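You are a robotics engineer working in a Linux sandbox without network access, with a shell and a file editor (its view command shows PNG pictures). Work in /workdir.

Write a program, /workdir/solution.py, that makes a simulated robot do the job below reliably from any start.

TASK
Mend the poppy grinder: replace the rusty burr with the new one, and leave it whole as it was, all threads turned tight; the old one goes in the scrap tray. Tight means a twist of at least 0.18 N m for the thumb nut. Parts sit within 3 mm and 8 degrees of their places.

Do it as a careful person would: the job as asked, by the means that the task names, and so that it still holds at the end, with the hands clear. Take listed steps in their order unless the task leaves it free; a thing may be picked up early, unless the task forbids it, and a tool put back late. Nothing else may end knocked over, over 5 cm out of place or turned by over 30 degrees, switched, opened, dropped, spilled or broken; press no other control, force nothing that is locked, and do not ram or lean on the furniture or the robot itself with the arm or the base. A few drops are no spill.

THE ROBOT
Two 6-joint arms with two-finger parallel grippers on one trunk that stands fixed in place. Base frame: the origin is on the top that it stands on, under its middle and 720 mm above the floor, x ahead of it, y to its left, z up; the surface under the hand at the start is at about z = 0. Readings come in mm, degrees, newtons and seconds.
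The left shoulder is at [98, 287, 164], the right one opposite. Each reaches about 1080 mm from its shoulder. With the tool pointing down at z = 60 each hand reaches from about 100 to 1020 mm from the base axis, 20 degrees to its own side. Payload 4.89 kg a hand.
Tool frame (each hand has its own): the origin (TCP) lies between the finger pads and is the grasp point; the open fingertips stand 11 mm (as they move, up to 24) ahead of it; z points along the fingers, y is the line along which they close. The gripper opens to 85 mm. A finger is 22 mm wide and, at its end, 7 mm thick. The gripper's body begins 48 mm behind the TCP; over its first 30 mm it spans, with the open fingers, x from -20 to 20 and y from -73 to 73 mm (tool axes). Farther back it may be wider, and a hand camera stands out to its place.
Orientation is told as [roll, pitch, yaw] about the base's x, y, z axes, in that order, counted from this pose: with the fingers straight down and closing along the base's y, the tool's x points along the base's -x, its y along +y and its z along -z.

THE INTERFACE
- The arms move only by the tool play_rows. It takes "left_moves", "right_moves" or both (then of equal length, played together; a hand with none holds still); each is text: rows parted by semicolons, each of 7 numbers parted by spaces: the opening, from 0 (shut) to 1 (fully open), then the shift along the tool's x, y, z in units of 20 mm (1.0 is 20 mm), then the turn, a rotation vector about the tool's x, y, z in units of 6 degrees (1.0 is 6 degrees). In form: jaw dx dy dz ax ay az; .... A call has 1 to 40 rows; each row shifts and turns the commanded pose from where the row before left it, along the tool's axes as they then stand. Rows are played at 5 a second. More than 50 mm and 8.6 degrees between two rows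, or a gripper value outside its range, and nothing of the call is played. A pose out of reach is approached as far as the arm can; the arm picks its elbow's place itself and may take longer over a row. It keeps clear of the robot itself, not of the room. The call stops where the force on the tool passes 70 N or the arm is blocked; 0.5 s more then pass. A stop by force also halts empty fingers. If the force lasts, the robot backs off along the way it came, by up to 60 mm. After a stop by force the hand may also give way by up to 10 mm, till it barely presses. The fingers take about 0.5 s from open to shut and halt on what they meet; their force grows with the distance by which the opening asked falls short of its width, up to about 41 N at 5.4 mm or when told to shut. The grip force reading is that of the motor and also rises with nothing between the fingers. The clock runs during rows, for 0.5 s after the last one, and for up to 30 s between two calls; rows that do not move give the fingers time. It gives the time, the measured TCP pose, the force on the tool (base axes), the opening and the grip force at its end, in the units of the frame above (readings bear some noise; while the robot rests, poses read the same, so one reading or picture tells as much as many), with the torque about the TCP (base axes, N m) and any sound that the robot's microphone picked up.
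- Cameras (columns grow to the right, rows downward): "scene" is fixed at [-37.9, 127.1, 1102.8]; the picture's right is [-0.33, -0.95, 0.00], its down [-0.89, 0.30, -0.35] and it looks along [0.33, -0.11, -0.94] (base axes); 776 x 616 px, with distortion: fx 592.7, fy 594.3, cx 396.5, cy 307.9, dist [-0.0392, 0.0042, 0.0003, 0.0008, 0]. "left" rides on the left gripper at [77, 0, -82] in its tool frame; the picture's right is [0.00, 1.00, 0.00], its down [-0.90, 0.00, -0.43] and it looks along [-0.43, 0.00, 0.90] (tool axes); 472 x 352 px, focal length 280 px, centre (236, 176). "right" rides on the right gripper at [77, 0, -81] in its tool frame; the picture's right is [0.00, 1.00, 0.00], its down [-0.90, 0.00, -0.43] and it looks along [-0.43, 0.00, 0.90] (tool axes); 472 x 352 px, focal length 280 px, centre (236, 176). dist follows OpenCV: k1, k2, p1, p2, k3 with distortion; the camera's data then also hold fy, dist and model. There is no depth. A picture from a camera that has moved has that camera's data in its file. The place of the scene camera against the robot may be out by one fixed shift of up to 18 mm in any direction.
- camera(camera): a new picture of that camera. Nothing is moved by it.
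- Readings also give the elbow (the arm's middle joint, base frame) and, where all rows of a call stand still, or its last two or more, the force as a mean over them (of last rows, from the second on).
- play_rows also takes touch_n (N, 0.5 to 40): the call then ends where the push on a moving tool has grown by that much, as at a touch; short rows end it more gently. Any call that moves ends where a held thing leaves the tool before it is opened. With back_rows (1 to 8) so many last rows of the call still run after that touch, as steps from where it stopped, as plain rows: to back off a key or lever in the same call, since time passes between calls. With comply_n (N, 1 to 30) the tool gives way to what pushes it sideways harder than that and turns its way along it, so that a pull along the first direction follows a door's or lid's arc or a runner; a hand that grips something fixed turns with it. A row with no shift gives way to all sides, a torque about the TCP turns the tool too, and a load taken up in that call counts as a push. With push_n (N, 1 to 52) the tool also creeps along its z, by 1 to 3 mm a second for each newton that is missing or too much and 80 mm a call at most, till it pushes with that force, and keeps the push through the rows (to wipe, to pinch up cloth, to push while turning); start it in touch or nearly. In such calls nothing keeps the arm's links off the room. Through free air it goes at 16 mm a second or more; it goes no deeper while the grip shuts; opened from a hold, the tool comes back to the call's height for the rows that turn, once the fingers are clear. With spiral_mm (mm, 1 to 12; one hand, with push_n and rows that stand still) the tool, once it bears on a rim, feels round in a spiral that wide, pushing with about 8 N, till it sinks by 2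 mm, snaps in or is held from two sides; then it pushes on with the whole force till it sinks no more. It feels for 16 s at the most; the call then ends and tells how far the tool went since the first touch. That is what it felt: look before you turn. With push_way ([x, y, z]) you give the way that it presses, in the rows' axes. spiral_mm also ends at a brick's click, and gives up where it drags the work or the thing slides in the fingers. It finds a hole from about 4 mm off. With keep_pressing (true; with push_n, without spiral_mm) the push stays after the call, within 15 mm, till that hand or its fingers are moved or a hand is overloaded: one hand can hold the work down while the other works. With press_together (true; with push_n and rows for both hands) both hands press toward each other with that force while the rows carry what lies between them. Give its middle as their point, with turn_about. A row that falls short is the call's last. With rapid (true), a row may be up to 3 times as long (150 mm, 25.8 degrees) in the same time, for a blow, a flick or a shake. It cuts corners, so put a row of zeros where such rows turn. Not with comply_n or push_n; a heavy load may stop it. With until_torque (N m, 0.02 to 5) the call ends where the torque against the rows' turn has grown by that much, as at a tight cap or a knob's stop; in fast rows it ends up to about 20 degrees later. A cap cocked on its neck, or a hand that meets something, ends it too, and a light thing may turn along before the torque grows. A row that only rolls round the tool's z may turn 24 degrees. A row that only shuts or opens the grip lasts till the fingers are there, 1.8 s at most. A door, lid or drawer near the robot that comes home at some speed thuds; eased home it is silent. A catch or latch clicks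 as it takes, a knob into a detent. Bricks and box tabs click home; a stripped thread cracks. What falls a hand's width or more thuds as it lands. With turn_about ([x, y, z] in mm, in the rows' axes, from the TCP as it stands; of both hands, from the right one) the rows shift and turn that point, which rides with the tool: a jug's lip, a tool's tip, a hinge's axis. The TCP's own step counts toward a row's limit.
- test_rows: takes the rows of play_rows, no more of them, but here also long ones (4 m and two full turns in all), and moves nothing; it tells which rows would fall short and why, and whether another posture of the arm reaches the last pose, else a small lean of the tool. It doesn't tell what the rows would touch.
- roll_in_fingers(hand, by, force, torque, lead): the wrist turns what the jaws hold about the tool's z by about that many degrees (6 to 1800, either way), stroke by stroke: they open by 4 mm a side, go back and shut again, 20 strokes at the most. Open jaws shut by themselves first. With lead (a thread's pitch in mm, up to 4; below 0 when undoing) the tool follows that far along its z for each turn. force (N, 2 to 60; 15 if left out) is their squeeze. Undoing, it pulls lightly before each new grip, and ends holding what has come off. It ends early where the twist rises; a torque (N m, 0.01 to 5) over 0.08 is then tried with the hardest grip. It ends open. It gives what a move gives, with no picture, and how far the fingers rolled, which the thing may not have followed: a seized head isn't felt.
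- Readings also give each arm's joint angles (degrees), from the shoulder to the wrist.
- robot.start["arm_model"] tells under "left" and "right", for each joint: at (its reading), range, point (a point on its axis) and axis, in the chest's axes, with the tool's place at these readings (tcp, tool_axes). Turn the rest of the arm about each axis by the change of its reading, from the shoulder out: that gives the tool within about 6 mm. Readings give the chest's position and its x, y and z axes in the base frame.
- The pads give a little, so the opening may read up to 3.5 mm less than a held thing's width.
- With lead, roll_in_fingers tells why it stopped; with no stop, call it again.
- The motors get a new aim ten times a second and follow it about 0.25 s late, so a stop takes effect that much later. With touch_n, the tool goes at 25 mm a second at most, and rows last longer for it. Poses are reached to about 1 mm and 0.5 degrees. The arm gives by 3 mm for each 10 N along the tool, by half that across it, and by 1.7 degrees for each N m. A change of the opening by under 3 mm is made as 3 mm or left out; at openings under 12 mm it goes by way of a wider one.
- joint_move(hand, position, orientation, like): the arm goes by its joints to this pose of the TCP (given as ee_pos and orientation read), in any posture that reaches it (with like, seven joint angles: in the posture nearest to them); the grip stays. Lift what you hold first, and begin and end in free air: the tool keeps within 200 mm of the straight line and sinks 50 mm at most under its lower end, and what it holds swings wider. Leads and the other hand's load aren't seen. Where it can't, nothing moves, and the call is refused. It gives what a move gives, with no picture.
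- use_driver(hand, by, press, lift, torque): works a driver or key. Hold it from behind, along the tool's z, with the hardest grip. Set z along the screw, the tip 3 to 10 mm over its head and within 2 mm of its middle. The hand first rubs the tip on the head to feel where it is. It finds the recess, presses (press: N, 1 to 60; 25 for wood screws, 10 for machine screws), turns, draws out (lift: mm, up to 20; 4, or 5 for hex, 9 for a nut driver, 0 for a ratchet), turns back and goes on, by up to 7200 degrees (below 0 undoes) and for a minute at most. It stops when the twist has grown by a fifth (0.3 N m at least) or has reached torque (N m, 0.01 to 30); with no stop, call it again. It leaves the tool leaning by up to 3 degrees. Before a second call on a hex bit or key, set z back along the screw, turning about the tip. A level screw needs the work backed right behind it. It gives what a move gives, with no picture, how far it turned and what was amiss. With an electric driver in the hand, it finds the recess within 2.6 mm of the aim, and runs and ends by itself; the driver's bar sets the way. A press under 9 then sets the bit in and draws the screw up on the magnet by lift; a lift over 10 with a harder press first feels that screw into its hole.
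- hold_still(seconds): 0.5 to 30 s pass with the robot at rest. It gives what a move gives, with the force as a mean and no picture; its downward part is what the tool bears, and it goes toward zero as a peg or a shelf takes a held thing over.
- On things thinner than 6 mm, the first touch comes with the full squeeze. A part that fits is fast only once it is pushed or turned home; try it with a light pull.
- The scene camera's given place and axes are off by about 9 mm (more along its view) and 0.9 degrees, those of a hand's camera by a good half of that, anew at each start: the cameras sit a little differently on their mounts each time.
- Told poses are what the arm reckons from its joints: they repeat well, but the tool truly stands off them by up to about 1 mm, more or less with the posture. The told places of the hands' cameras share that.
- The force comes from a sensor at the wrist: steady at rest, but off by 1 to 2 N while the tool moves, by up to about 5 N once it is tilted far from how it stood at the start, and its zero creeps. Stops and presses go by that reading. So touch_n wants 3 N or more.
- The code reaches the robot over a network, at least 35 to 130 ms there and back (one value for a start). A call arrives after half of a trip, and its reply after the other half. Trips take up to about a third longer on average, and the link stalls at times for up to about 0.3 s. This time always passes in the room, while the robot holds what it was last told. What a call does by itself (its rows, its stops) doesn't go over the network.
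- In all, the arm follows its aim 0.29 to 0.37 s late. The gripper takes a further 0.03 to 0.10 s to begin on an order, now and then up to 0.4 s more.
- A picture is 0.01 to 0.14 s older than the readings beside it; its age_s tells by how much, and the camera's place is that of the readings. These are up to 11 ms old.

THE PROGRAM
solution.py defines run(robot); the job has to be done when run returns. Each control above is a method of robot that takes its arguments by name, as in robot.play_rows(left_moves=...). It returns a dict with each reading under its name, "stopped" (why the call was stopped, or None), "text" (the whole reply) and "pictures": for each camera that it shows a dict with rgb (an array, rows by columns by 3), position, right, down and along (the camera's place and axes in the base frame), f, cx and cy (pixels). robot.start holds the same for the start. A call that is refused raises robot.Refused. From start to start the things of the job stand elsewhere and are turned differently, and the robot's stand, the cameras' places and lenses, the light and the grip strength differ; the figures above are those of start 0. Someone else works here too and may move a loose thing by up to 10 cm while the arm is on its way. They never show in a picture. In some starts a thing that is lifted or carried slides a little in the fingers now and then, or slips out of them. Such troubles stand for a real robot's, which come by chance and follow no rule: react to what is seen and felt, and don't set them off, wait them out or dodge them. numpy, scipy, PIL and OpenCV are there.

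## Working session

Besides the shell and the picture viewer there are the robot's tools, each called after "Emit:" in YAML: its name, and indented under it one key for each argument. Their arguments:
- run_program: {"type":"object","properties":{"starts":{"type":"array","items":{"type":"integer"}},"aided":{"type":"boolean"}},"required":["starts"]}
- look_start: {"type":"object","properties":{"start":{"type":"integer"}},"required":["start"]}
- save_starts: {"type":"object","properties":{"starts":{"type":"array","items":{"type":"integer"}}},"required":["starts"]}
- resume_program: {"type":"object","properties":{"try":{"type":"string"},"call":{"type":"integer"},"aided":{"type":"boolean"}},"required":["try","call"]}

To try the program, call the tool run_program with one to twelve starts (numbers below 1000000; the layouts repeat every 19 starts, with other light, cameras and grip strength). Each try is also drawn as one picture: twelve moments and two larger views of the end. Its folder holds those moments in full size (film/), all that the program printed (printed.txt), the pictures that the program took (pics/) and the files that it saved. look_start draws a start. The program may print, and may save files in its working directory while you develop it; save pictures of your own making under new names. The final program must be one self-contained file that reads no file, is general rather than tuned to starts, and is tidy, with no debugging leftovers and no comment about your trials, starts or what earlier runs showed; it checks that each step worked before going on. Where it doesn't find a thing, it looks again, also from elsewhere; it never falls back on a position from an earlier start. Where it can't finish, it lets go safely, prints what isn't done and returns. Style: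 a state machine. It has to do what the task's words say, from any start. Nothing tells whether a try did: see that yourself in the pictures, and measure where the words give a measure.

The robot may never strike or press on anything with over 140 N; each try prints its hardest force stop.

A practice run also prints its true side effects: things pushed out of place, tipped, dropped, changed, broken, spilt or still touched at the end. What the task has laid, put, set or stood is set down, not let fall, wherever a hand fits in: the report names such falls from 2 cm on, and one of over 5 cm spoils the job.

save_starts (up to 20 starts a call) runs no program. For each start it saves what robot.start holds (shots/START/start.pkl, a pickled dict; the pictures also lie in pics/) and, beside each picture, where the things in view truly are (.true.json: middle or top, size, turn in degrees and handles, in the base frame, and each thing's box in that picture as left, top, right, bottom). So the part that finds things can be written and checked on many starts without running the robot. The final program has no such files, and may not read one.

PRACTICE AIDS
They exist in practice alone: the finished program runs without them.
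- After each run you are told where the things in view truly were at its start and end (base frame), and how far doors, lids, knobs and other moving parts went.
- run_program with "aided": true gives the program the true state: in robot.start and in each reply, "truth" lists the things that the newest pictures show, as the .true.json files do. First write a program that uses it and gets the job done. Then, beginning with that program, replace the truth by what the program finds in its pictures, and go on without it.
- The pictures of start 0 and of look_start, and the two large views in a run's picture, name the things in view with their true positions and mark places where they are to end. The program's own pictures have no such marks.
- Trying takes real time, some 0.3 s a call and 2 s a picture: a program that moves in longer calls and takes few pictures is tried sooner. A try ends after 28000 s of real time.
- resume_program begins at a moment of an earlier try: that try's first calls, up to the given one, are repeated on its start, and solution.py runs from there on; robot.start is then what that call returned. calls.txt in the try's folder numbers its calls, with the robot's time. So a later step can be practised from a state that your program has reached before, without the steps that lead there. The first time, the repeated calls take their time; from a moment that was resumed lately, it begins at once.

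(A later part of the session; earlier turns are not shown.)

```bash
cd /workdir && wc -l src/*.py && cat src/50_arm.py
```

```text
   35 src/00_head.py
  144 src/10_geometry.py
  133 src/20_shapes.py
  234 src/30_view.py
   82 src/35_search.py
  203 src/40_parts.py
  267 src/45_world.py
  187 src/50_arm.py
  243 src/55_plans.py
  252 src/58_worker.py
  428 src/60_job.py
 2208 total
# --------------------------------------------------------------------------
# Moving an arm
# --------------------------------------------------------------------------

FULL_OPENING = 85.0
WRIST_RANGE = 158.0
WRIST = vec(0, 0, 242)          # in the hand's frame
SHOULDER_HEIGHT, UPPER_ARM, FOREARM = 164.0, 425.0, 392.0
WRIST_LINKS = (100.0, 133.0)    # from the wrist back, and then sideways to the forearm
LIMB = 65.0                     # the radius that is kept free round the arm
MAST = vec(0, 0, 0)


class Arm:
    """Moves are queued as rows and then played; aim is the pose that they lead to."""

    def __init__(self, robot, side, bench):
        self.robot, self.side, self.bench, self.reading = robot, side, bench, robot.start
        bases = {name: vec(*robot.start["arm_model"][name]["point"][0]) for name in ("left", "right")}
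        self.base = bases.pop(side)
        # The camera's mast and the arms' own feet, each with the room that it takes.
        self.columns = [(MAST, 50), (*bases.values(), 85), (self.base, 170)]
        self.opening = min(self.gap, FULL_OPENING)
        self.aim, self.rows = self.hand, []

    def read(self, name):
        return np.array(self.reading[f"{self.side}_{name}"], float)

    @property
    def gap(self):
        return float(self.read("finger_gap"))

    @property
    def hand(self):
        turn = Rotation.from_euler("xyz", self.read("orientation"), degrees=True)
        return Pose(self.read("ee_pos"), turn.as_matrix())

    def bearing(self, pose):
        """The way that the arm points when the hand is in this pose."""
        wrist = pose(WRIST)
        aside = math.degrees(math.asin(WRIST_LINKS[1] / max(apart(wrist, self.base), WRIST_LINKS[1])))
        return heading(wrist - self.base) + (aside if self.side == "left" else -aside)

    def twist(self, pose):
        """How far the wrist is rolled in this pose."""
        return wrap(pose.yaw - self.bearing(pose))

    def twisted(self, p, twist):
        """The upright pose at this point in which the wrist is rolled by twist."""
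        return standing(p, self.bearing(Pose(p)) + twist)

    def limbs(self, pose):
        """For a pose of the hand: points along the arm up to the elbow, and how far it is stretched."""
        across, wrist = towards(self.bearing(pose) + 90), pose(WRIST)
        sideways = WRIST_LINKS[1] * (across if self.side == "left" else -across)
        bend = wrist - WRIST_LINKS[0] * unit(np.cross(across, pose.axis))
        shoulder = at_height(self.base, SHOULDER_HEIGHT)
        span = bend + sideways - shoulder
        stretch = np.linalg.norm(span)
        cosine = (UPPER_ARM ** 2 + stretch ** 2 - FOREARM ** 2) / (2 * UPPER_ARM * max(stretch, 1))
        lift = math.degrees(math.acos(min(cosine, 1)))
        elbow = shoulder + UPPER_ARM * rotation(-lift * across) @ unit(span)
        joints = np.array([wrist, bend, bend + sideways, elbow, elbow - sideways])
        return np.vstack(np.linspace(joints[:-1], joints[1:], 8)), stretch

    def from_robot(self, point):
        return min(apart(point, column) - radius for column, radius in self.columns)

    def clears_robot(self, pose):
        girths = [((0, 0, 0), 45), ((0, 0, 60), 70), (WRIST, 80), (CAMERA, 30)]
        return all(self.from_robot(pose(point)) > radius for point, radius in girths)

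    def reaches(self, pose):
        """Whether the arm can take this pose, ahead of the mast and with room for its limbs."""
        if (pose.p[0] < MAST[0] + 60 or abs(self.twist(pose)) > WRIST_RANGE + 2 - 0.7 * pose.tilt
                or not self.clears_robot(pose)):
            return False
        points, stretch = self.limbs(pose)
        from_mast = np.linalg.norm((points - MAST)[:, :2], axis=1).min() - 20
        return 200 < stretch < 805 and min(points[:, 2].min(), from_mast, self.bench.from_stand(points)) > LIMB

    def route(self, goal):
        """The poses between which the hand goes straight, from aim to goal and round the mast."""
        if all(map(self.clears_robot, self.path(self.aim, goal))):
            return [self.aim, goal]
        return [self.aim, self.twisted(at_height(MAST + 200 * EX, goal.p[2]), self.twist(goal)), goal]

    def path(self, start, goal, stride=40.0):
        """Poses a row apart, from start to goal. Roll that can't be done on the way comes first."""
        yaw, last_yaw = (self.bearing(pose) + self.twist(pose) for pose in (start, goal))
        lean, last_lean = (rotation_vector(tipping(pose.axis)) for pose in (start, goal))
        swing = np.linalg.norm(last_lean - lean)
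        count = math.ceil(max(np.linalg.norm(goal.p - start.p) / stride, swing / 6, 1))
        spare = 8.2 * count - swing
        roll = last_yaw - yaw - np.clip(last_yaw - yaw, -spare, spare)
        poses, yaw = self.rolls(start, roll), yaw + roll
        for u in np.linspace(0, 1, count + 1)[1:]:
            turn = rotation(lean + u * (last_lean - lean)) @ about_z(yaw + u * (last_yaw - yaw))
            poses.append(Pose(start.p + u * (goal.p - start.p), turn))
        return poses

    @staticmethod
    def rolls(start, by, stride=23.5):
        count = math.ceil(abs(by) / stride)
        return [start @ standing((0, 0, 0), angle) for angle in np.linspace(0, by, count + 1)[1:]]

    def follow(self, poses):
        for pose in poses:
            step = self.aim.inverse() @ pose
            row = (self.opening / FULL_OPENING, *FINGERS_DOWN @ step.p / 20,
                   *FINGERS_DOWN @ rotation_vector(step.R) / 6)
            self.rows.append(" ".join(f"{value:.5f}" for value in row))
            self.aim = pose
        return self

    def to(self, goal, stride=40.0):
        return self.follow(self.path(self.aim, goal, stride))

    def shift(self, way, stride=40.0):
        return self.to(Pose(way) @ self.aim, stride)

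    def rise(self, by, stride=40.0):
        return self.shift(by * EZ, stride)

    def roll(self, by, stride=23.5):
        return self.follow(self.rolls(self.aim, by, stride))

    def orbit(self, point, by, stride=8.0):
        """Turn about the vertical through this point."""
        offset = Pose(-point) @ self.aim
        return self.follow([turn @ offset for turn in self.rolls(Pose(point), by, stride)])

    def wait(self, rows):
        return self.follow([self.aim] * rows)

    def open(self, gap, rows=2):
        self.opening = min(gap, FULL_OPENING)
        return self.wait(rows)

    def close(self):
        return self.open(0, 1)

    def play(self, **options):
        """Play the queued rows. True if they ended at the touch or twist that options ask for."""
        rows, self.rows = self.rows, []
        for first in range(0, len(rows), 40):
            moves = {f"{self.side}_moves": "; ".join(rows[first:first + 40])}
            try:
                self.reading = self.robot.play_rows(**moves, **options)
            except self.robot.Refused as refusal:
                self.aim = self.hand
                raise Trouble(str(refusal)) from refusal
            stopped = self.reading["stopped"]
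            if stopped or "push_n" in options:
                self.aim = self.hand
            if stopped and (not options or "left the tool" in stopped):
                raise Trouble(stopped)
            if stopped:
                return True
        if np.linalg.norm(self.hand.p - self.aim.p) > 12:
            self.aim = self.hand
            raise OutOfReach("the arm fell short of its aim")
        return False

    def take_bearings(self):
        """In free air the hand is where it was told to be; set aim right if it has drifted."""
        drift = self.aim.inverse() @ self.hand
        if np.linalg.norm(drift.p) > 2.5 or np.linalg.norm(rotation_vector(drift.R)) > 0.8:
            self.aim = self.hand

    def go_exactly(self, goal, point=(0, 0, 0)):
        """Go to a pose in free air and make up for the way by which this point is off."""
        self.to(goal, 20).wait(2).play()
        error = goal(point) - self.hand(point)
        if apart(error, (0, 0)) > 0.5:
            self.shift(0.8 * error).wait(2).play()

    def twist_tight(self, torque, lead):
        """Turn what lies between the fingers clockwise. True if the twist rose to this torque."""
        try:
            self.reading = self.robot.roll_in_fingers(hand=self.side, by=120, torque=torque, lead=lead)
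        except self.robot.Refused as refusal:
            raise Trouble(str(refusal)) from refusal
        self.aim, self.opening = self.hand, self.gap
        return "the torque asked for" in (self.reading["stopped"] or "")
```

```bash
cd /workdir && cat src/58_worker.py
```

```text
# --------------------------------------------------------------------------
# Skills of the working arm
# --------------------------------------------------------------------------

HEADROOM = 14.0
SEARCH_HEIGHT = 300.0
SEARCH_PLACES = [(0, 130), (-200, 130), (-200, -30), (180, -30), (160, 150), (0, -110), (0, 270),
                 (350, 0), (-350, 60), (230, -200), (-230, -200), (-230, 300)]


class Worker:
    """The right arm and its camera. load is the part that it carries, hold its pose in the hand."""

    def __init__(self, robot, bench):
        self.robot, self.bench, self.arm = robot, bench, Arm(robot, "right", bench)
        self.load = self.grasp = self.hold = None

    @property
    def load_pose(self):
        return self.arm.hand @ self.hold

    def over_post(self, z):
        return at_height(self.bench.grinder.p, z)

    def cloud(self, opening):
        """Points all through the hand and its load, in the hand's frame."""
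        if self.load:
            return np.vstack([hand_points(round(self.grasp.width)), self.hold(self.load.shape.points)])
        return hand_points(round(opening))

    def safe_height(self, route, cloud):
        """The height at which the hand and the arm pass over all that stands along the route."""
        arm, bench = self.arm, self.bench
        obstacles, stand = Obstacles(bench.hulls() + bench.no_go()), Obstacles(bench.no_go())
        poses = [pose for leg in zip(route, route[1:]) for pose in [leg[0], *arm.path(*leg)]]
        return HEADROOM + max(
            pose.p[2] + max(obstacles.rise(pose(cloud), 24), stand.rise(arm.limbs(pose)[0], LIMB) + LIMB)
            for pose in poses)

    def travel(self, goal, opening=60.0):
        """Up, across over all that stands in the way, and down. An empty hand opens on the way."""
        arm = self.arm
        arm.take_bearings()
        route = arm.route(goal)
        level = self.safe_height(route, self.cloud(max(opening, arm.opening)))
        if level > arm.aim.p[2]:
            arm.rise(level - arm.aim.p[2], 20)
        if not self.load:
            arm.open(opening, 0)
        for pose in route[1:]:
            arm.to(raised(pose, max(0, level - pose.p[2])))
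        arm.to(goal, 25).wait(1).play()

    # Looking

    def look(self):
        picture = self.robot.camera(camera="right")["pictures"]["right"]
        hand = self.arm.hand
        return View(picture, hand, [hand(box) for box in finger_boxes(self.arm.gap)], self.bench.lens)

    def look_for(self, thing, place, height, yaw, ahead=0.0):
        """A view of the place where the thing may be; None if there is nowhere to look from."""
        obstacles = Obstacles(self.bench.hulls(but=[thing, self.bench.tray]) + self.bench.no_go())
        pose = viewpoint(self.arm, self.cloud(FULL_OPENING), obstacles, place, height, yaw, ahead)
        if pose is None:
            return None
        with suppress(OutOfReach):
            self.travel(pose, FULL_OPENING)
        view = self.look()
        if self.load:
            return view.without([self.load_pose(hull) for hull in self.load.shape.hulls])
        return view

    def look_closely(self, thing, place, yaw):
        return self.look_for(thing, place, 92 + 0.45 * thing.shape.size, yaw)

    def recognise(self, thing, view, place):
        """Note the thing's pose if the view shows it at the place."""
        found = self.bench.spot(thing, view, place, 25) if view else None
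        if credible(found):
            thing.note(found.pose)
        return credible(found)

    def guesses(self, thing):
        """Places where the thing may be: where it last was, then what is seen of it from higher up."""
        bench = self.bench
        places = [bench.board((x, y, 0)) for x, y in SEARCH_PLACES]
        if thing.last_place is not None:
            yield thing.last_place
            places = [thing.last_place, *places]
            places.sort(key=lambda place: apart(place, thing.last_place))
        looks = [(place, SEARCH_HEIGHT, 170) for place in places]
        if thing.falls:
            looks.insert(1, (self.over_post(70), 160, HOPPER))
        for turn in (0, 110, -110):
            for place, height, radius in looks:
                yaw = self.arm.bearing(Pose(place)) + turn
                view = self.look_for(thing, place, height, yaw, sight_ahead(height - place[2]))
                found = bench.spot(thing, view, place, radius) if view else None
                if found and found.score > 0.42 and self.arm.from_robot(found.pose.p) > 0:
                    yield thing.middle(found.pose)

    def close_views(self, thing):
        """Close views that seem to show a loose thing; its pose is noted for each."""
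        for place in self.guesses(thing):
            view = self.look_closely(thing, place, self.arm.aim.yaw)
            if self.recognise(thing, view, place):
                yield view
            thing.pose = None
        raise Stuck(f"the {thing.name} is nowhere to be seen")

    def locate(self, thing):
        """Find a loose thing. Gives the close view that shows it."""
        return next(self.close_views(thing))

    def measure(self, part):
        """Find a loose part and, unless the crank hides it, make sure of it from a second side."""
        for first in self.close_views(part):
            if self.bench.under_crank(part):
                return
            way = -1 if self.arm.twist(first.hand) > 0 else 1
            for turn in (80, 160):
                second = self.look_closely(part, part.last_place, first.hand.yaw + way * turn)
                found = self.bench.refine(part, part.pose, [first, second or first])
                if credible(found) and found.weakest > 0.36:
                    part.note(found.pose)
                    return

    def view_post(self, yaw, height=160):
        self.travel(standing(self.over_post(height), yaw), 50)
        return self.look()

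    def find_grinder_again(self):
        """Follow the grinder, should it have been shifted on its board. Gives that shift."""
        bench, last = self.bench, self.bench.grinder
        views = [self.view_post(last.yaw + turn, 200) for turn in (90, 180)]
        found = bench.spot_grinder(bench.body, views, last.p, 110, last.yaw + np.arange(-40, 41, 8))
        if not credible(found):
            raise Trouble("the grinder is not where it was")
        if apart(found.pose.p, last.p) > 1.2 or abs(wrap(found.pose.yaw - last.yaw)) > 1.5:
            bench.grinder = standing(at_height(found.pose.p, 0), found.pose.yaw)
        return bench.grinder @ last.inverse()

    def see_on_post(self, part, yaw):
        """The part's pose if it is seen on the post, else None. yaw is the crank's."""
        for turn in (180, 100):
            found = self.bench.spot_on_post(part, self.view_post(yaw + turn), yaw)
            if credible(found):
                return found.pose
        return None

    # Gripping and carrying

    def grips(self, width):
        return abs(self.arm.gap - width) < 2.2

    def reach_for(self, part, grasp):
        """Bring the open fingers down round the part."""
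        arm, beside = self.arm, Pose(grasp.aside) @ grasp.hand
        self.travel(raised(beside, 35), grasp.width + grasp.spare)
        arm.go_exactly(raised(beside, 30))
        arm.rise(-30, 5)
        if grasp.aside.any():
            arm.shift(-grasp.aside, 5)
        if arm.wait(1).play(touch_n=7):
            raise Trouble(f"the fingers met something on their way to the {part.name}")

    def grip(self, part, grasp):
        arm = self.arm
        self.bench.misses.append(grasp.hand)
        self.reach_for(part, grasp)
        arm.close().play()
        if part.period == 60 and 1.2 < arm.gap - grasp.width < 3.5 and grasp.width == part.width:
            arm.open(grasp.width + 10, 1).roll(-math.copysign(25, arm.twist(arm.aim))).close().play()
        if grasp.cost >= DETOUR and abs(arm.gap - grasp.width) < 4:
            grasp = grasp._replace(width=arm.gap)
        if not self.grips(grasp.width):
            raise Trouble(f"the fingers missed the {part.name}")
        self.bench.misses.clear()
        self.take(part, grasp)

    def take(self, part, grasp):
        self.load, self.grasp, self.hold = part, grasp, grasp.hand.inverse() @ part.pose
        part.pose = None

    def check_hold(self):
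        """Make sure that the load is still there, and see how it now sits between the pads."""
        if not self.grips(self.grasp.width):
            raise Trouble(f"the {self.load.name} has slipped")
        found = self.bench.spot_in_hand(self.load, self.look(), self.hold)
        if found.support.edges > 0.4:
            self.hold = self.arm.hand.inverse() @ found.pose

    def release(self):
        part, self.load = self.load, None
        part.note(self.load_pose)
        self.arm.open(self.grasp.width + CLEARANCE).rise(35, 12).play()

    def set_down(self, hand, ground):
        """Lower the load from over this pose till it stands on the ground there, and let go."""
        self.travel(raised(hand, 28))
        self.check_hold()
        corners = self.load.shape.corners
        self.arm.rise(ground + 12 - self.load_pose(corners)[:, 2].min(), 12).play()
        fingertips = self.arm.aim(hand_points(round(self.grasp.width)))[:, 2].min()
        touched = self.arm.rise(ground - 16 - fingertips, 4).play(touch_n=4)
        if not touched or self.load_pose(corners)[:, 2].min() > ground + 10:
            self.bench.bumps.append(self.load_pose(corners))
            raise Trouble(f"there is no firm ground for the {self.load.name} there")
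        self.release()

    # Work at the post

    def slide_down_post(self, slack):
        """Lower the load along the post, feeling for its hole where it catches."""
        arm, part = self.arm, self.load
        for attempt in range(6):
            arm.rise(part.seat - 5 - self.load_pose.p[2], 3).play(touch_n=5)
            if self.load_pose.p[2] > part.seat + slack and attempt:
                self.check_hold()
            if self.load_pose.p[2] < part.seat + slack:
                return
            if part is self.bench.crank and attempt % 2:
                sweep, hub = 6 * attempt, self.load_pose.p
                arm.wait(2).orbit(hub, sweep, 4).orbit(hub, -2 * sweep, 4).orbit(hub, sweep, 4)
                arm.play(push_n=5)
            else:
                arm.wait(5).play(push_n=6, spiral_mm=4)
        raise Trouble(f"the {part.name} won't go down the post")

    def nut_grasp(self, twist):
        nut = self.bench.nut
        hand = self.arm.twisted(self.over_post(nut.pose.p[2] + nut.grip), twist)
        return Grasp(hand, nut.width, ready=False)

    def regrip_nut(self, twist):
        """Open, roll the wrist back to this twist and take the nut on the post again."""
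        grasp = self.nut_grasp(twist)
        self.arm.open(grasp.width + 14, 1).to(grasp.hand).close().play()
        if not self.grips(grasp.width):
            raise Trouble("the fingers missed the thumb nut")

    def pull_is_resisted(self):
        """Pull lightly on what the fingers hold; if it doesn't come, ease off again."""
        arm = self.arm
        arm.rise(3.5).wait(2).play()
        resisted = arm.aim.p[2] - arm.hand.p[2] > 1.6
        if resisted:
            arm.rise(-3.5)
        return resisted
```

```bash
cd /workdir && cat src/55_plans.py
```

```text
# --------------------------------------------------------------------------
# Planning: where to look from, how to grip, where to put things down
# --------------------------------------------------------------------------

CLEARANCE = 20.0        # by so much the fingers open wider than what they take
PAD_DEPTH = 8.5         # how far behind the fingertips a fallen part is pinched
DETOUR = 70.0           # the cost of a grasp that only takes a part to a better place


class Obstacles:
    """Convex pieces, taken as upright prisms."""

    def __init__(self, hulls):
        self.walls = [ConvexHull(hull[:, :2], qhull_options="QJ").equations for hull in hulls]
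        self.bottoms, self.tops = np.array([(hull[:, 2].min(), hull[:, 2].max()) for hull in hulls]).T

    def distances(self, points):
        return np.stack([(points[..., :2] @ walls[:, :2].T + walls[:, 2]).max(-1)
                         for walls in self.walls], -1)

    def room(self, points, under=False):
        """How far a cloud of points keeps from what is beside it and, unless under, over it."""
        beside = points[..., 2:] < self.tops + 0.5
        if under:
            beside &= points[..., 2:] > self.bottoms - 3
        return np.where(beside, self.distances(points), 200).min((-1, -2))

    def rise(self, points, margin):
        """How far the points have to rise to be over everything within the margin."""
        return np.where(self.distances(points) < margin, self.tops - points[..., 2:], -200).max()


class Grasp(NamedTuple):
    hand: Pose
    width: float
    lean: float = 0.0           # the hand's, for setting the part down
    ready: bool = True          # whether the part can go where it belongs when it is held so
    cost: float = 0.0
    leeway: float = PAD_DEPTH + 1       # by so much it may be raised to keep off the ground
    spare: float = CLEARANCE
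    aside: np.ndarray = np.zeros(3)     # the hand comes down so far off, and then moves in


def into_reach(arm, pose, pivot):
    """The pose, leaned outward about the pivot as far as it takes; None if that doesn't help."""
    hinge = np.cross(unit(at_height(pivot - arm.base, 0)), EZ)
    leaned = (Pose(pivot, rotation(hinge * lean)) @ Pose(-pivot) @ pose for lean in range(0, 31, 5))
    return next(filter(arm.reaches, leaned), None)


def viewpoint(arm, cloud, obstacles, place, height, yaw, ahead):
    """A pose with a free view of a place that lies so far ahead, turned as near to yaw as may be."""
    def merit(pose):
        room = np.minimum(obstacles.room(np.linspace([place + 12 * EZ], [pose(CAMERA)], 16)), 20)
        return room.min() + 3 * room.mean() - 0.1 * abs(wrap(pose.yaw - yaw)) - pose.tilt

    poses = [standing(at_height(place, height) - ahead * towards(yaw + turn), yaw + turn)
             for turn in range(0, 360, 30)]
    poses = [raised(pose, max(0, obstacles.rise(pose(cloud), 10) + 10)) for pose in poses]
    poses = [pose for pose in (into_reach(arm, pose, place) for pose in poses) if pose]
    return max(poses, key=merit, default=None)


def upright_grasps(part, pose):
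    """Grasps from straight above of a part that stands on its underside."""
    level = standing(pose.p, pose.yaw)
    for turn in range(0, 360, min(part.period, 180) or 15):
        ready = part.period < 360 or turn == 0
        yield Grasp(level @ standing((0, 0, part.grip), part.twist + turn), part.width,
                    ready=ready, cost=0 if ready else 15)


def pinching(point, R, width):
    """The pose in which a hand that is turned by R has this point between its pads."""
    return Pose(point, R) @ Pose((0, 0, fingertip(width) - PAD_DEPTH))


def leaning_grasps(part, pose, scrap):
    """Grasps by the handle. A swing about the line of closing then sets the part upright, or on
    its side if it lies upside down; failing that, it is only moved."""
    ways = range(0, 360, 30) if pose.slant < 8 else heading(pose.axis) + np.array([0, 180])
    for way in ways:
        tilt = math.degrees(math.atan2(pose.axis @ towards(way), pose.axis[2]))
        swing = tilt if abs(tilt) < 135 else 90
        for lean in range(-60, 61, 5 if pose.tilt >= 8 else 20):
            hand = pinching(pose(part.handle), about_z(way) @ rotation(EY * lean), part.girth)
            for after, cost in [(lean, 20)] if scrap else [(lean - swing, 20), (lean, DETOUR)]:
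                if -38 <= after <= 56:
                    yield Grasp(hand, part.girth, after, scrap, cost + (lean ** 2 + 2 * after ** 2) / 300)


def makeshift_grasps(part, pose, scrap):
    """Grasps by the part's other faces, which only serve to move it."""
    for point, across, width in part.pinches:
        for line in (pose.R @ across, -pose.R @ across):
            slope = 90 - angle_between(line, EZ)
            cant = np.clip(slope, -22, 22)
            for lean in range(-35, 56, 15) if abs(slope) < (48 if width < 20 else 25) else ():
                R = about_z(heading(line) - 90) @ rotation(EX * cant) @ rotation(EY * lean)
                yield Grasp(pinching(pose(point), R, width), width, lean, scrap,
                            DETOUR + 5 + lean ** 2 / 100 + abs(slope - cant) / 2,
                            PAD_DEPTH + (1 if part.period else 7))


def cramped_grasps(grasps, way_out, scrap):
    """The same grasps for where room is short: opened less, with the pads' edges, from aside."""
    more = [grasp._replace(spare=9, cost=grasp.cost + 12) for grasp in grasps]
    more += [grasp._replace(hand=grasp.hand @ Pose(shift * EX), ready=scrap, cost=grasp.cost + 20)
             for grasp in grasps + more for shift in (-6, 6)]
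    aside = way_out + 8 * unit(way_out) + 4 * EZ
    return more + [grasp._replace(aside=aside, cost=grasp.cost + 10) for grasp in grasps + more
                   if way_out.any() and abs(grasp.hand.R[:, 1] @ aside) < grasp.spare / 3]


def skewed_grasps(grasps, middle):
    """The same grasps of a ring, turned so that the fingers have to swing it round as they close."""
    return [grasp._replace(hand=standing(middle, skew) @ Pose(-middle) @ grasp.hand,
                           cost=grasp.cost + 10 + abs(skew))
            for grasp in grasps for skew in (-34, -17, 17, 34)
            if grasp.cost >= DETOUR and grasp.spare == CLEARANCE and grasp.hand.tilt < 30]


def ill_luck(bench, hand):
    """What counts against a grasp for being like those that have just failed."""
    return 25 * sum(np.linalg.norm(hand.p - miss.p) < 5 and abs(hand.R[:, 0] @ miss.R[:, 0]) > 0.975
                    for miss in bench.misses)


def possible_grasps(bench, part, pose, dearest):
    scrap = part is bench.old_burr
    grasps = [*leaning_grasps(part, pose, scrap), *makeshift_grasps(part, pose, scrap)]
    if pose.tilt < 4:
        grasps += upright_grasps(part, pose)
    if part.reversible and pose.tilt > 65:
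        grasps += leaning_grasps(part, part.turned_over(pose), scrap)
    grasps = [grasp for grasp in grasps if grasp.cost < dearest]
    grasps += cramped_grasps(grasps, bench.way_out(part, pose), scrap)
    if not part.period and pose.slant > 8:
        grasps += skewed_grasps(grasps, part.middle(pose))
    return sorted((grasp for grasp in grasps if grasp.cost < dearest), key=lambda grasp: grasp.cost)


def plan_grasp(arm, bench, part, pose, dearest=math.inf):
    """The best way to take a loose part that lies in this pose; None if there is none."""
    hopper = bench.in_hopper(part, pose)
    obstacles = Obstacles(bench.hulls([part], POST if hopper else ALL) + bench.no_go())
    best, best_merit = None, -math.inf
    for grasp in possible_grasps(bench, part, pose, dearest):
        if 12 - grasp.cost < best_merit:
            break
        points = grasp.hand(np.vstack([hand_points(round(grasp.width + extra))
                                       for extra in (0, grasp.spare)]))
        sunk = max(0, np.max(bench.ground(points, part, hopper) + 0.8 - points[:, 2]))
        overlap = obstacles.rise(points, 2) + 1.5
        if sunk < overlap < PAD_DEPTH - 3 and grasp.cost:
            sunk = overlap
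        hand, points = raised(grasp.hand, sunk), points + sunk * EZ
        over = raised(Pose(grasp.aside) @ hand, 35)
        if sunk > grasp.leeway or not (arm.reaches(hand) and arm.reaches(over)):
            continue
        room = obstacles.room(points + grasp.aside)
        if grasp.aside.any():
            room = min(room, *(obstacles.room(points + u * grasp.aside, True) for u in (0, 0.5)))
        merit = (min(room, 12) - grasp.cost - sunk - ill_luck(bench, hand)
                 - 0.02 * abs(arm.twist(hand) - arm.twist(arm.aim))
                 - 0.03 * bench.beyond_board(points).max())
        if room > (0.5 if hopper else 2) and merit > best_merit:
            best, best_merit = grasp._replace(hand=hand), merit
    return best


def plan_taking_off(arm, bench, stack, pose, yaw):
    """The grasp for the top part on the post: as near to yaw as what lies in the hopper allows."""
    part = stack[-1]
    grasps = list(upright_grasps(part, pose))
    if part is bench.crank:
        point, _, width = part.pinches[-1]
        hand = pinching(pose(point) + 2 * EZ, about_z(yaw), width)
        grasps.append(Grasp(hand, width, ready=False, cost=12))
    grasps += [grasp._replace(spare=9, cost=grasp.cost + 4) for grasp in grasps]
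    obstacles = Obstacles(bench.hulls(stack, NONE) + bench.no_go())

    def merit(grasp):
        room = obstacles.room(grasp.hand(hand_points(round(grasp.width + grasp.spare))))
        return (3 * min(room, 6) - grasp.cost - ill_luck(bench, grasp.hand)
                - 0.03 * abs(wrap(grasp.hand.yaw - yaw)))

    return max((grasp for grasp in grasps if arm.reaches(grasp.hand)), key=merit)


def landing(part, hold, lean, yaw, place):
    """The hand's pose in which the part that it holds rests with its middle over the place."""
    rest = part.shape.resting(about_z(yaw) @ rotation(EY * lean) @ hold.R)
    return Pose(place) @ rest @ hold.inverse()


def can_go_on(arm, bench, part, pose):
    """Whether a part that is set down in this pose can be taken again to some purpose."""
    rest = part.shape.resting(part.levelled(part.right_way_up(pose).R))
    rest = Pose(at_height(part.middle(pose) - part.middle(rest), BOARD_TOP)) @ rest
    return plan_grasp(arm, bench, part, rest, 1 if rest.tilt < 4 else DETOUR - 15) is not None


def plan_parking(arm, bench, part, hold, grasp):
    """The hand's pose for setting a part down on a free spot, well inside the board."""
    obstacles = Obstacles(bench.hulls() + bench.no_go() + bench.bumps)
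    spots = grid(bench.board((0, 80, BOARD_TOP)), 220, 12)
    spots = spots[bench.on_board(spots, 20)]
    pieces = np.array([hull.mean(0) for hull in part.shape.hulls])
    options = []
    for yaw in range(0, 360, 30):
        hand = landing(part, hold, grasp.lean, yaw, (0, 0, 0))
        points = (hand @ hold)(pieces) * [1, 1, 0] + spots[:, None]
        sideways = np.abs(bench.board.inverse()(points)[..., 0]).max(1)
        merits = (np.minimum(obstacles.room(points), 44) - 0.2 * sideways
                  - 0.7 * np.maximum(bench.beyond_board(points).max(1), -45)
                  - 0.02 * abs(arm.twist(Pose(spots.mean(0)) @ hand)))
        options += [(merits[k], Pose(spots[k]) @ hand) for k in np.argsort(-merits)[:120]]
    cloud = np.vstack([hand_points(round(grasp.width + CLEARANCE)), hold(part.shape.points)])
    free = []
    for _, hand in top(options):
        if arm.reaches(raised(hand, 40)) and obstacles.room(hand(cloud)) > 10:
            if can_go_on(arm, bench, part, hand @ hold):
                return hand
            free.append(hand)
    if not free:
        raise Stuck(f"there is no free spot for the {part.name}")
    return free[0]


def plan_scrapping(arm, bench, hold, grasp, floor):
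    """The hand's pose for setting the rusty burr down on this point of the tray's floor."""
    obstacles = Obstacles(bench.hulls())
    cloud = np.vstack([hand_points(round(grasp.width + CLEARANCE)), hold(bench.old_burr.shape.points)])
    hands = (into_reach(arm, raised(landing(bench.old_burr, hold, grasp.lean, yaw, floor), 30), floor)
             for yaw in range(0, 360, 20))
    hands = [raised(hand, -30) for hand in hands if hand]
    if not hands:
        raise Stuck("the scrap tray is out of reach")
    return max(hands, key=lambda hand: min(obstacles.room(hand(cloud)), 12) - hand.tilt
               - 0.02 * abs(arm.twist(hand) - arm.twist(arm.aim)))
```

```bash
cd /workdir && cat src/60_job.py
```

```text
# --------------------------------------------------------------------------
# The job, as a state machine
# --------------------------------------------------------------------------

OVERVIEWS = [(200, 70, 0), (380, 70, 0), (220, -40, -35), (220, 130, 45)]     # x, y, yaw
OVERVIEW_HEIGHT = 390.0
GRINDER_VIEWS = [(-30, 230), (150, 200), (60, 160), (-60, 160), (-150, 165)]  # twist, height
STROKE = 2 * WRIST_RANGE
THREAD_START = 7.4          # so far over its seat the nut meets the thread
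TORQUE = 0.28               # N m; well over the 0.18 that count as tight
CRANK_PLAY = 6.0            # so far the crank turns before it takes the burr along
PATIENCE = 30               # troubles, before the job is given up
MISHAPS = (ArithmeticError, LookupError, RuntimeError, ValueError, cv2.error)   # of the numerics


class State(Enum):
    CHOOSE = auto()
    MAKE_ROOM = auto()
    SURVEY = auto()
    UNSCREW = auto()
    TAKE_OFF = auto()
    FETCH = auto()
    PUT_ASIDE = auto()
    SCRAP = auto()
    MOUNT = auto()
    START_THREAD = auto()
    SCREW_DOWN = auto()
    TIGHTEN = auto()
    INSPECT = auto()
    RECOVER = auto()
    TAKE_STOCK = auto()
    GIVE_UP = auto()
    END = auto()


class Job:
    """Each state is the method of its name, and gives the next state."""

    def __init__(self, robot):
        self.bench = bench = Bench()
        self.worker = Worker(robot, bench)
        self.arm, self.idle_arm = self.worker.arm, Arm(robot, "left", bench)
        self.wanted = [bench.new_burr, bench.crank, bench.collar, bench.nut]
        self.stack = []             # the parts on the post, from below
        self.amiss = set()          # those of them that have to be put on again
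        self.strays = []            # dropped parts, to be picked up before anything else
        self.part = None            # the part being worked on
        self.crank_turn = None      # how the crank was turned against the grinder at first
        self.room_made = self.scrapped = self.tight = False
        self.post_in_doubt = self.crank_in_way = False

    @property
    def crank_yaw(self):
        return self.bench.grinder.yaw + self.crank_turn

    def run(self):
        state, troubles = State.CHOOSE, 0
        while state is not State.END:
            try:
                state = getattr(self, state.name.lower())()
            except Stuck as reason:
                print(f"{state.name}: {reason}")
                state = State.GIVE_UP
            except (Trouble, *MISHAPS) as trouble:
                troubles += 1
                print(f"{state.name}: {trouble}")
                state = State.RECOVER if troubles < PATIENCE else State.GIVE_UP

    def is_sound(self, stack):
        return stack == self.wanted[:len(stack)] and not self.amiss and not self.strays

    def choose(self):
        bench, worker = self.bench, self.worker
        if not self.room_made:
            return State.MAKE_ROOM
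        if self.crank_turn is None:
            return State.SURVEY
        if worker.load:
            if worker.load is bench.old_burr:
                return State.SCRAP
            is_next = self.is_sound([*self.stack, worker.load])
            return State.MOUNT if worker.grasp.ready and is_next else State.PUT_ASIDE
        if self.post_in_doubt:
            return State.TAKE_STOCK
        if self.strays and not (self.crank_in_way and bench.crank in self.stack):
            self.part = self.strays[-1]
            return State.FETCH
        if not self.is_sound(self.stack):
            self.part = self.stack[-1]
            return State.UNSCREW if self.part is bench.nut else State.TAKE_OFF
        if not self.scrapped or self.stack != self.wanted:
            self.part = self.wanted[len(self.stack)] if self.scrapped else bench.old_burr
            return State.FETCH
        self.part = bench.nut
        return State.INSPECT if self.tight else State.SCREW_DOWN

    # Getting ready

    def make_room(self):
        """Swing the left arm out and back, away from the bench."""
        arm = self.idle_arm
        start, end = arm.aim, 132.0
        way, radius = heading(start.p - arm.base), apart(start.p, arm.base)
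        for u in np.linspace(0, 1, 2 + int(abs(end - way) / 4.8))[1:]:
            p = arm.base + (radius + u * (540 - radius)) * towards(way + u * (end - way))
            z = start.p[2] + min(1, 3 * u) * (400 - start.p[2])
            arm.to(standing(at_height(p, z), start.yaw + u * (end - way)), 49)
        arm.play()
        self.room_made = True
        return State.CHOOSE

    def survey(self):
        """Find the grinder, the tray and the new burr, and learn how the camera sits."""
        bench, worker = self.bench, self.worker
        for x, y, yaw in OVERVIEWS:
            self.arm.to(standing((x, y, OVERVIEW_HEIGHT), yaw)).wait(1).play()
            overview = worker.look()
            middle = vec(x, y, 0) + sight_ahead(OVERVIEW_HEIGHT) * towards(yaw)
            found = bench.spot_grinder(bench.whole, [overview], middle, 330, range(0, 360, 8))
            if credible(found) and self.measure_grinder(found.pose, overview):
                break
        else:
            raise Stuck("the grinder is nowhere to be seen")
        bench.learn_colour_cast(overview)
        self.stack = [bench.old_burr, bench.crank, bench.collar, bench.nut]
        seen = worker.see_on_post(bench.crank, bench.grinder.yaw) or bench.grinder
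        for part in self.stack:
            part.note(standing(worker.over_post(part.seat), seen.yaw))
        overview = overview.zoomed(1)
        for thing in (bench.tray, bench.new_burr):
            found = bench.spot(thing, overview, bench.board((0, 75, 0)), 330)
            if credible(found):
                thing.note(found.pose)
            else:
                worker.locate(thing)
        self.crank_turn = wrap(seen.yaw - bench.grinder.yaw)
        return State.CHOOSE

    def measure_grinder(self, pose, overview):
        """Look at the grinder from all round, and fit it and the camera's seat to those views."""
        bench, arm = self.bench, self.arm
        bench.lens.offset = Pose()
        pose, views = standing(at_height(pose.p, 0), pose.yaw), [overview]
        for twist, height in GRINDER_VIEWS:
            goal = arm.twisted(at_height(pose.p, height), twist)
            if arm.reaches(goal):
                arm.to(goal).wait(1).play()
                views.append(self.worker.look())
                pose = calibrate(bench.whole, pose, views, bench.lens)
        bench.board = bench.grinder = standing(at_height(pose.p, 0), pose.yaw)
        return len(views) > 3 and credible(sighting(bench.whole, pose, views))

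    # Taking apart

    def unscrew(self):
        """Turn the nut up its thread, stroke by stroke, till it can be lifted off."""
        worker, nut = self.worker, self.bench.nut
        lead = PITCH * STROKE / 360
        self.tight = False
        worker.reach_for(nut, worker.nut_grasp(-WRIST_RANGE))
        for _ in range(12):
            worker.regrip_nut(-WRIST_RANGE)
            rise = min(lead, nut.seat + THREAD_START + 1 - nut.pose.p[2])
            nut.note(raised(nut.pose, rise))
            self.arm.roll(STROKE).rise(rise)
            if not worker.pull_is_resisted():
                worker.take(nut, worker.nut_grasp(WRIST_RANGE))
                return self.lift_off()
        raise Trouble("the thumb nut won't come off")

    def take_off(self):
        bench, worker, part = self.bench, self.worker, self.part
        if part is bench.crank:
            part.note(worker.see_on_post(part, part.pose.yaw) or part.pose)
            self.stack[0].note(standing(self.stack[0].pose.p, part.pose.yaw))
        z = part.pose.p[2] if part.pose.p[2] > part.seat + 3.5 else part.seat
        across = (bench.crank.pose.yaw if bench.crank in self.stack else self.crank_yaw) + 180
        pose = standing(worker.over_post(z), part.pose.yaw)
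        worker.grip(part, plan_taking_off(self.arm, bench, self.stack, pose, across))
        return self.lift_off()

    def lift_off(self):
        """Draw the top part, which is in the fingers, straight up off the post."""
        self.amiss.discard(self.stack.pop())
        way = POST_TOP + HEADROOM - self.worker.load_pose.p[2]
        self.arm.rise(10, 4).rise(max(way - 10, 0), 13).wait(1).play()
        self.worker.check_hold()
        return State.CHOOSE

    # Loose parts

    def fetch(self):
        bench, worker, part = self.bench, self.worker, self.part
        worker.measure(part)
        grasp = plan_grasp(self.arm, bench, part, part.pose)
        if grasp is None and part is bench.old_burr and bench.is_scrapped():
            self.strays, self.scrapped = all_but(self.strays, part), True
            return State.CHOOSE
        self.crank_in_way = bench.under_crank(part) or (
            grasp is None and bench.crank in self.stack and bench.from_post(part.pose.p) < 170)
        if self.crank_in_way:
            self.fetch_first(part)
            return State.CHOOSE
        if grasp is None:
            self.fetch_first(part, *self.neighbours(part)[:1])
            raise Trouble(f"there is no way to grip the {part.name} where it lies")
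        way_out = bench.way_out(part, part.pose)
        worker.grip(part, grasp)
        self.strays = all_but(self.strays, part)
        self.arm.rise(10, 5).shift(way_out, 8).rise(5).wait(1).play()
        worker.check_hold()
        return State.CHOOSE

    def fetch_first(self, *parts):
        self.strays = [*all_but(self.strays, *parts), *parts]

    def neighbours(self, part):
        """The loose parts that may keep the fingers from this one, the nearest first."""
        def gap(other):
            return apart(other.last_place, part.last_place) - (other.shape.size + part.shape.size) / 2

        loose = all_but(self.wanted + [self.bench.old_burr] * (not self.scrapped), part, *self.stack)
        return sorted((other for other in loose if other.pose is not None and gap(other) < 50), key=gap)

    def put_aside(self):
        worker, part = self.worker, self.worker.load
        worker.set_down(plan_parking(self.arm, self.bench, part, worker.hold, worker.grasp), BOARD_TOP)
        if not worker.recognise(part, worker.look_closely(part, part.last_place, self.arm.aim.yaw),
                                part.last_place):
            worker.measure(part)
        return State.CHOOSE

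    def scrap(self):
        bench, worker = self.bench, self.worker
        worker.locate(bench.tray)
        floor = bench.tray.pose((0, 0, TRAY_FLOOR))
        if not bench.on_board(floor, 30):
            floor += 8 * unit(at_height(bench.board((0, 75, 0)) - floor, 0))
        worker.set_down(plan_scrapping(self.arm, bench, worker.hold, worker.grasp, floor), floor[2])
        self.check_tray()
        return State.CHOOSE

    def check_tray(self):
        bench, worker = self.bench, self.worker
        view = worker.locate(bench.tray)
        if not worker.recognise(bench.old_burr, view, bench.tray.last_place):
            worker.measure(bench.old_burr)
        self.scrapped = bench.is_scrapped()

    # Putting together

    def lined_up(self, z):
        """The hand's pose in which its load is over the post at this height, turned to fit."""
        bench, part, hold = self.bench, self.worker.load, self.worker.hold
        point = self.worker.over_post(z)
        if hold.tilt < 2.5:
            hold = standing(hold.p, hold.yaw)
        if part is bench.nut:
            yaw = self.arm.twisted(point, WRIST_RANGE - 1).yaw + hold.yaw
        else:
            yaw = self.crank_yaw + 180 + hold.yaw
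        if part.period:
            flats = self.stack[0].pose.yaw if self.stack else self.crank_yaw
            yaw += wrap(flats - yaw, 60)
        return standing(point, yaw) @ hold.inverse()

    def mount(self):
        bench, worker, arm, part = self.bench, self.worker, self.arm, self.worker.load
        worker.travel(self.lined_up(POST_TOP + HEADROOM))
        worker.check_hold()
        if worker.hold.tilt > 9:
            raise Trouble(f"the {part.name} sits askew in the fingers")
        arm.go_exactly(self.lined_up(POST_TOP + 7), worker.hold.p)
        worker.slide_down_post(THREAD_START + 2 if part is bench.nut else 8.5)
        if part is bench.nut:
            return State.START_THREAD
        error = wrap(self.crank_yaw - worker.load_pose.yaw)
        if part is bench.crank and abs(error) > 2:
            hub, play = worker.load_pose.p, math.copysign(CRANK_PLAY, error)
            arm.orbit(hub, error + play, 4).wait(1).orbit(hub, -play, 4).wait(1).play()
        worker.release()
        self.stack.append(part)
        seen = worker.see_on_post(part, self.crank_yaw)
        if seen and seen.p[2] > part.seat + 5:
            part.note(seen)
            self.amiss.add(part)
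        else:
            part.note(standing(worker.over_post(part.seat), part.pose.yaw))
        return State.CHOOSE

    def start_thread(self):
        """Turn the nut in under a light push, till a pull shows that the thread has caught."""
        worker, arm, nut = self.worker, self.arm, self.bench.nut
        for _ in range(3):
            start, axis = arm.aim, worker.load_pose.p
            arm.rise(-1.5).orbit(axis, 4 - STROKE).play(until_torque=0.15)
            if worker.pull_is_resisted():
                worker.load = None
                nut.note(Pose(worker.over_post(nut.seat + THREAD_START - PITCH)))
                self.stack.append(nut)
                return State.SCREW_DOWN
            arm.to(raised(start, 2)).play()
            arm.rise(-8, 2).play(touch_n=4)
            arm.wait(5).play(push_n=6, spiral_mm=3)
        raise Trouble("the thumb nut doesn't catch the thread")

    def screw_down(self):
        """Run the nut down till it meets the collar."""
        worker, arm, nut = self.worker, self.arm, self.bench.nut
        if not worker.grips(nut.width):
            worker.reach_for(nut, worker.nut_grasp(WRIST_RANGE))
        for _ in range(11):
            worker.regrip_nut(WRIST_RANGE)
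            met = arm.roll(-STROKE).play(until_torque=0.12)
            turned = WRIST_RANGE - arm.twist(arm.hand)
            nut.note(Pose(worker.over_post(max(nut.seat, nut.pose.p[2] - PITCH * turned / 360))))
            if met and nut.pose.p[2] < nut.seat + 2.5:
                return State.TIGHTEN
            if met and turned < 45:
                break
        self.amiss.add(nut)
        raise Trouble("the thumb nut doesn't run down its thread")

    def tighten(self):
        """Turn the nut on till the wrist feels the twist that is aimed at."""
        arm, grasp = self.arm, self.worker.nut_grasp(100)
        arm.open(grasp.width + 14, 1).to(grasp.hand).wait(1).play()
        if not arm.twist_tight(TORQUE, PITCH):
            raise Trouble("the thumb nut isn't tight yet")
        arm.open(grasp.width + CLEARANCE).rise(35, 12).play()
        self.tight = True
        return State.CHOOSE

    def inspect(self):
        """Look the finished work over; what is wrong is done again."""
        bench, worker = self.bench, self.worker
        self.follow_grinder()
        crank, nut = (worker.see_on_post(part, self.crank_yaw) for part in (bench.crank, bench.nut))
        if nut is None or abs(nut.p[2] - bench.nut.seat) > 2.8:
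            self.amiss.add(bench.nut)
        if crank and abs(wrap(crank.yaw - self.crank_yaw)) > 6.5:
            self.amiss.add(bench.crank)
        self.check_tray()
        if self.amiss or not self.scrapped:
            raise Trouble("the work doesn't pass")
        self.withdraw()
        print(f"Done: the new burr is in, the thumb nut is tightened to {TORQUE} N m"
              " and the rusty burr is in the scrap tray.")
        return State.END

    # When things go wrong

    def recover(self):
        """Get clear, with the load if that is still held and comes freely."""
        worker, arm = self.worker, self.arm
        self.post_in_doubt |= self.near_post()
        if worker.load and worker.grips(worker.grasp.width):
            way = POST_TOP + HEADROOM - worker.load_pose.p[2] if self.near_post() else 25
            if not arm.rise(max(way, 5), 5).play(touch_n=20):
                return State.PUT_ASIDE
        if worker.load:
            worker.load.last_place = at_height(worker.load.middle(worker.load_pose), 30)
            worker.load, self.post_in_doubt = None, True
        arm.open(max(arm.gap + CLEARANCE, 45)).rise(max(5, min(70, 180 - arm.aim.p[2])), 15).play()
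        return State.CHOOSE

    def take_stock(self):
        """See where the grinder stands, and what has become of the part last worked on."""
        part = self.part
        self.follow_grinder()
        if part not in self.strays and (part.pose is None or part in self.stack):
            seen = self.worker.see_on_post(part, self.crank_yaw)
            if seen is None:
                self.find_dropped(part)
            else:
                part.note(seen)
                if part not in self.stack:
                    self.stack.append(part)
                    self.amiss.add(part)
        self.post_in_doubt = False
        return State.CHOOSE

    def find_dropped(self, part):
        """Find a part that has fallen, and what it may have knocked against."""
        bench, worker = self.bench, self.worker
        self.stack = all_but(self.stack, part)
        self.amiss.discard(part)
        self.fetch_first(part)
        part.pose = None
        worker.measure(part)
        for thing in all_but(bench.things, part, *self.stack):
            if thing.pose is not None and apart(thing.last_place, part.last_place) < 90 + thing.shape.size:
                worker.locate(thing)

    def follow_grinder(self):
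        shift = self.worker.find_grinder_again()
        for part in self.stack:
            part.note(shift @ part.pose)

    def near_post(self):
        return self.crank_turn is not None and apart(self.arm.hand.p, self.bench.grinder.p) < 60

    def withdraw(self):
        """Leave the hand open, high over the board."""
        place = self.bench.board((0, 75, 280))
        self.worker.travel(self.arm.twisted(place, 0), FULL_OPENING)

    def give_up(self):
        """Set down what is held, get clear, and tell what isn't done."""
        bench, worker, arm = self.bench, self.worker, self.arm
        with suppress(Trouble, Stuck, *MISHAPS):
            if worker.load:
                worker.set_down(plan_parking(arm, bench, worker.load, worker.hold, worker.grasp),
                                BOARD_TOP)
        with suppress(Trouble):
            if worker.load:
                arm.rise(-arm.aim.p[2], 5).play(touch_n=5)
            arm.open(arm.gap + CLEARANCE).rise(max(5, 220 - arm.aim.p[2]), 15).play()
        undone = [f"the {part.name} is not in its place" for part in self.wanted
                  if part not in self.stack or part in self.amiss or bench.old_burr in self.stack]
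        undone += ["the thumb nut is not tightened"] * (not self.tight)
        undone += ["the rusty burr is not in the scrap tray"] * (not self.scrapped)
        print("Not done: " + "; ".join(undone or ["the last check"]) + ".")
        return State.END


def run(robot):
    Job(robot).run()
```

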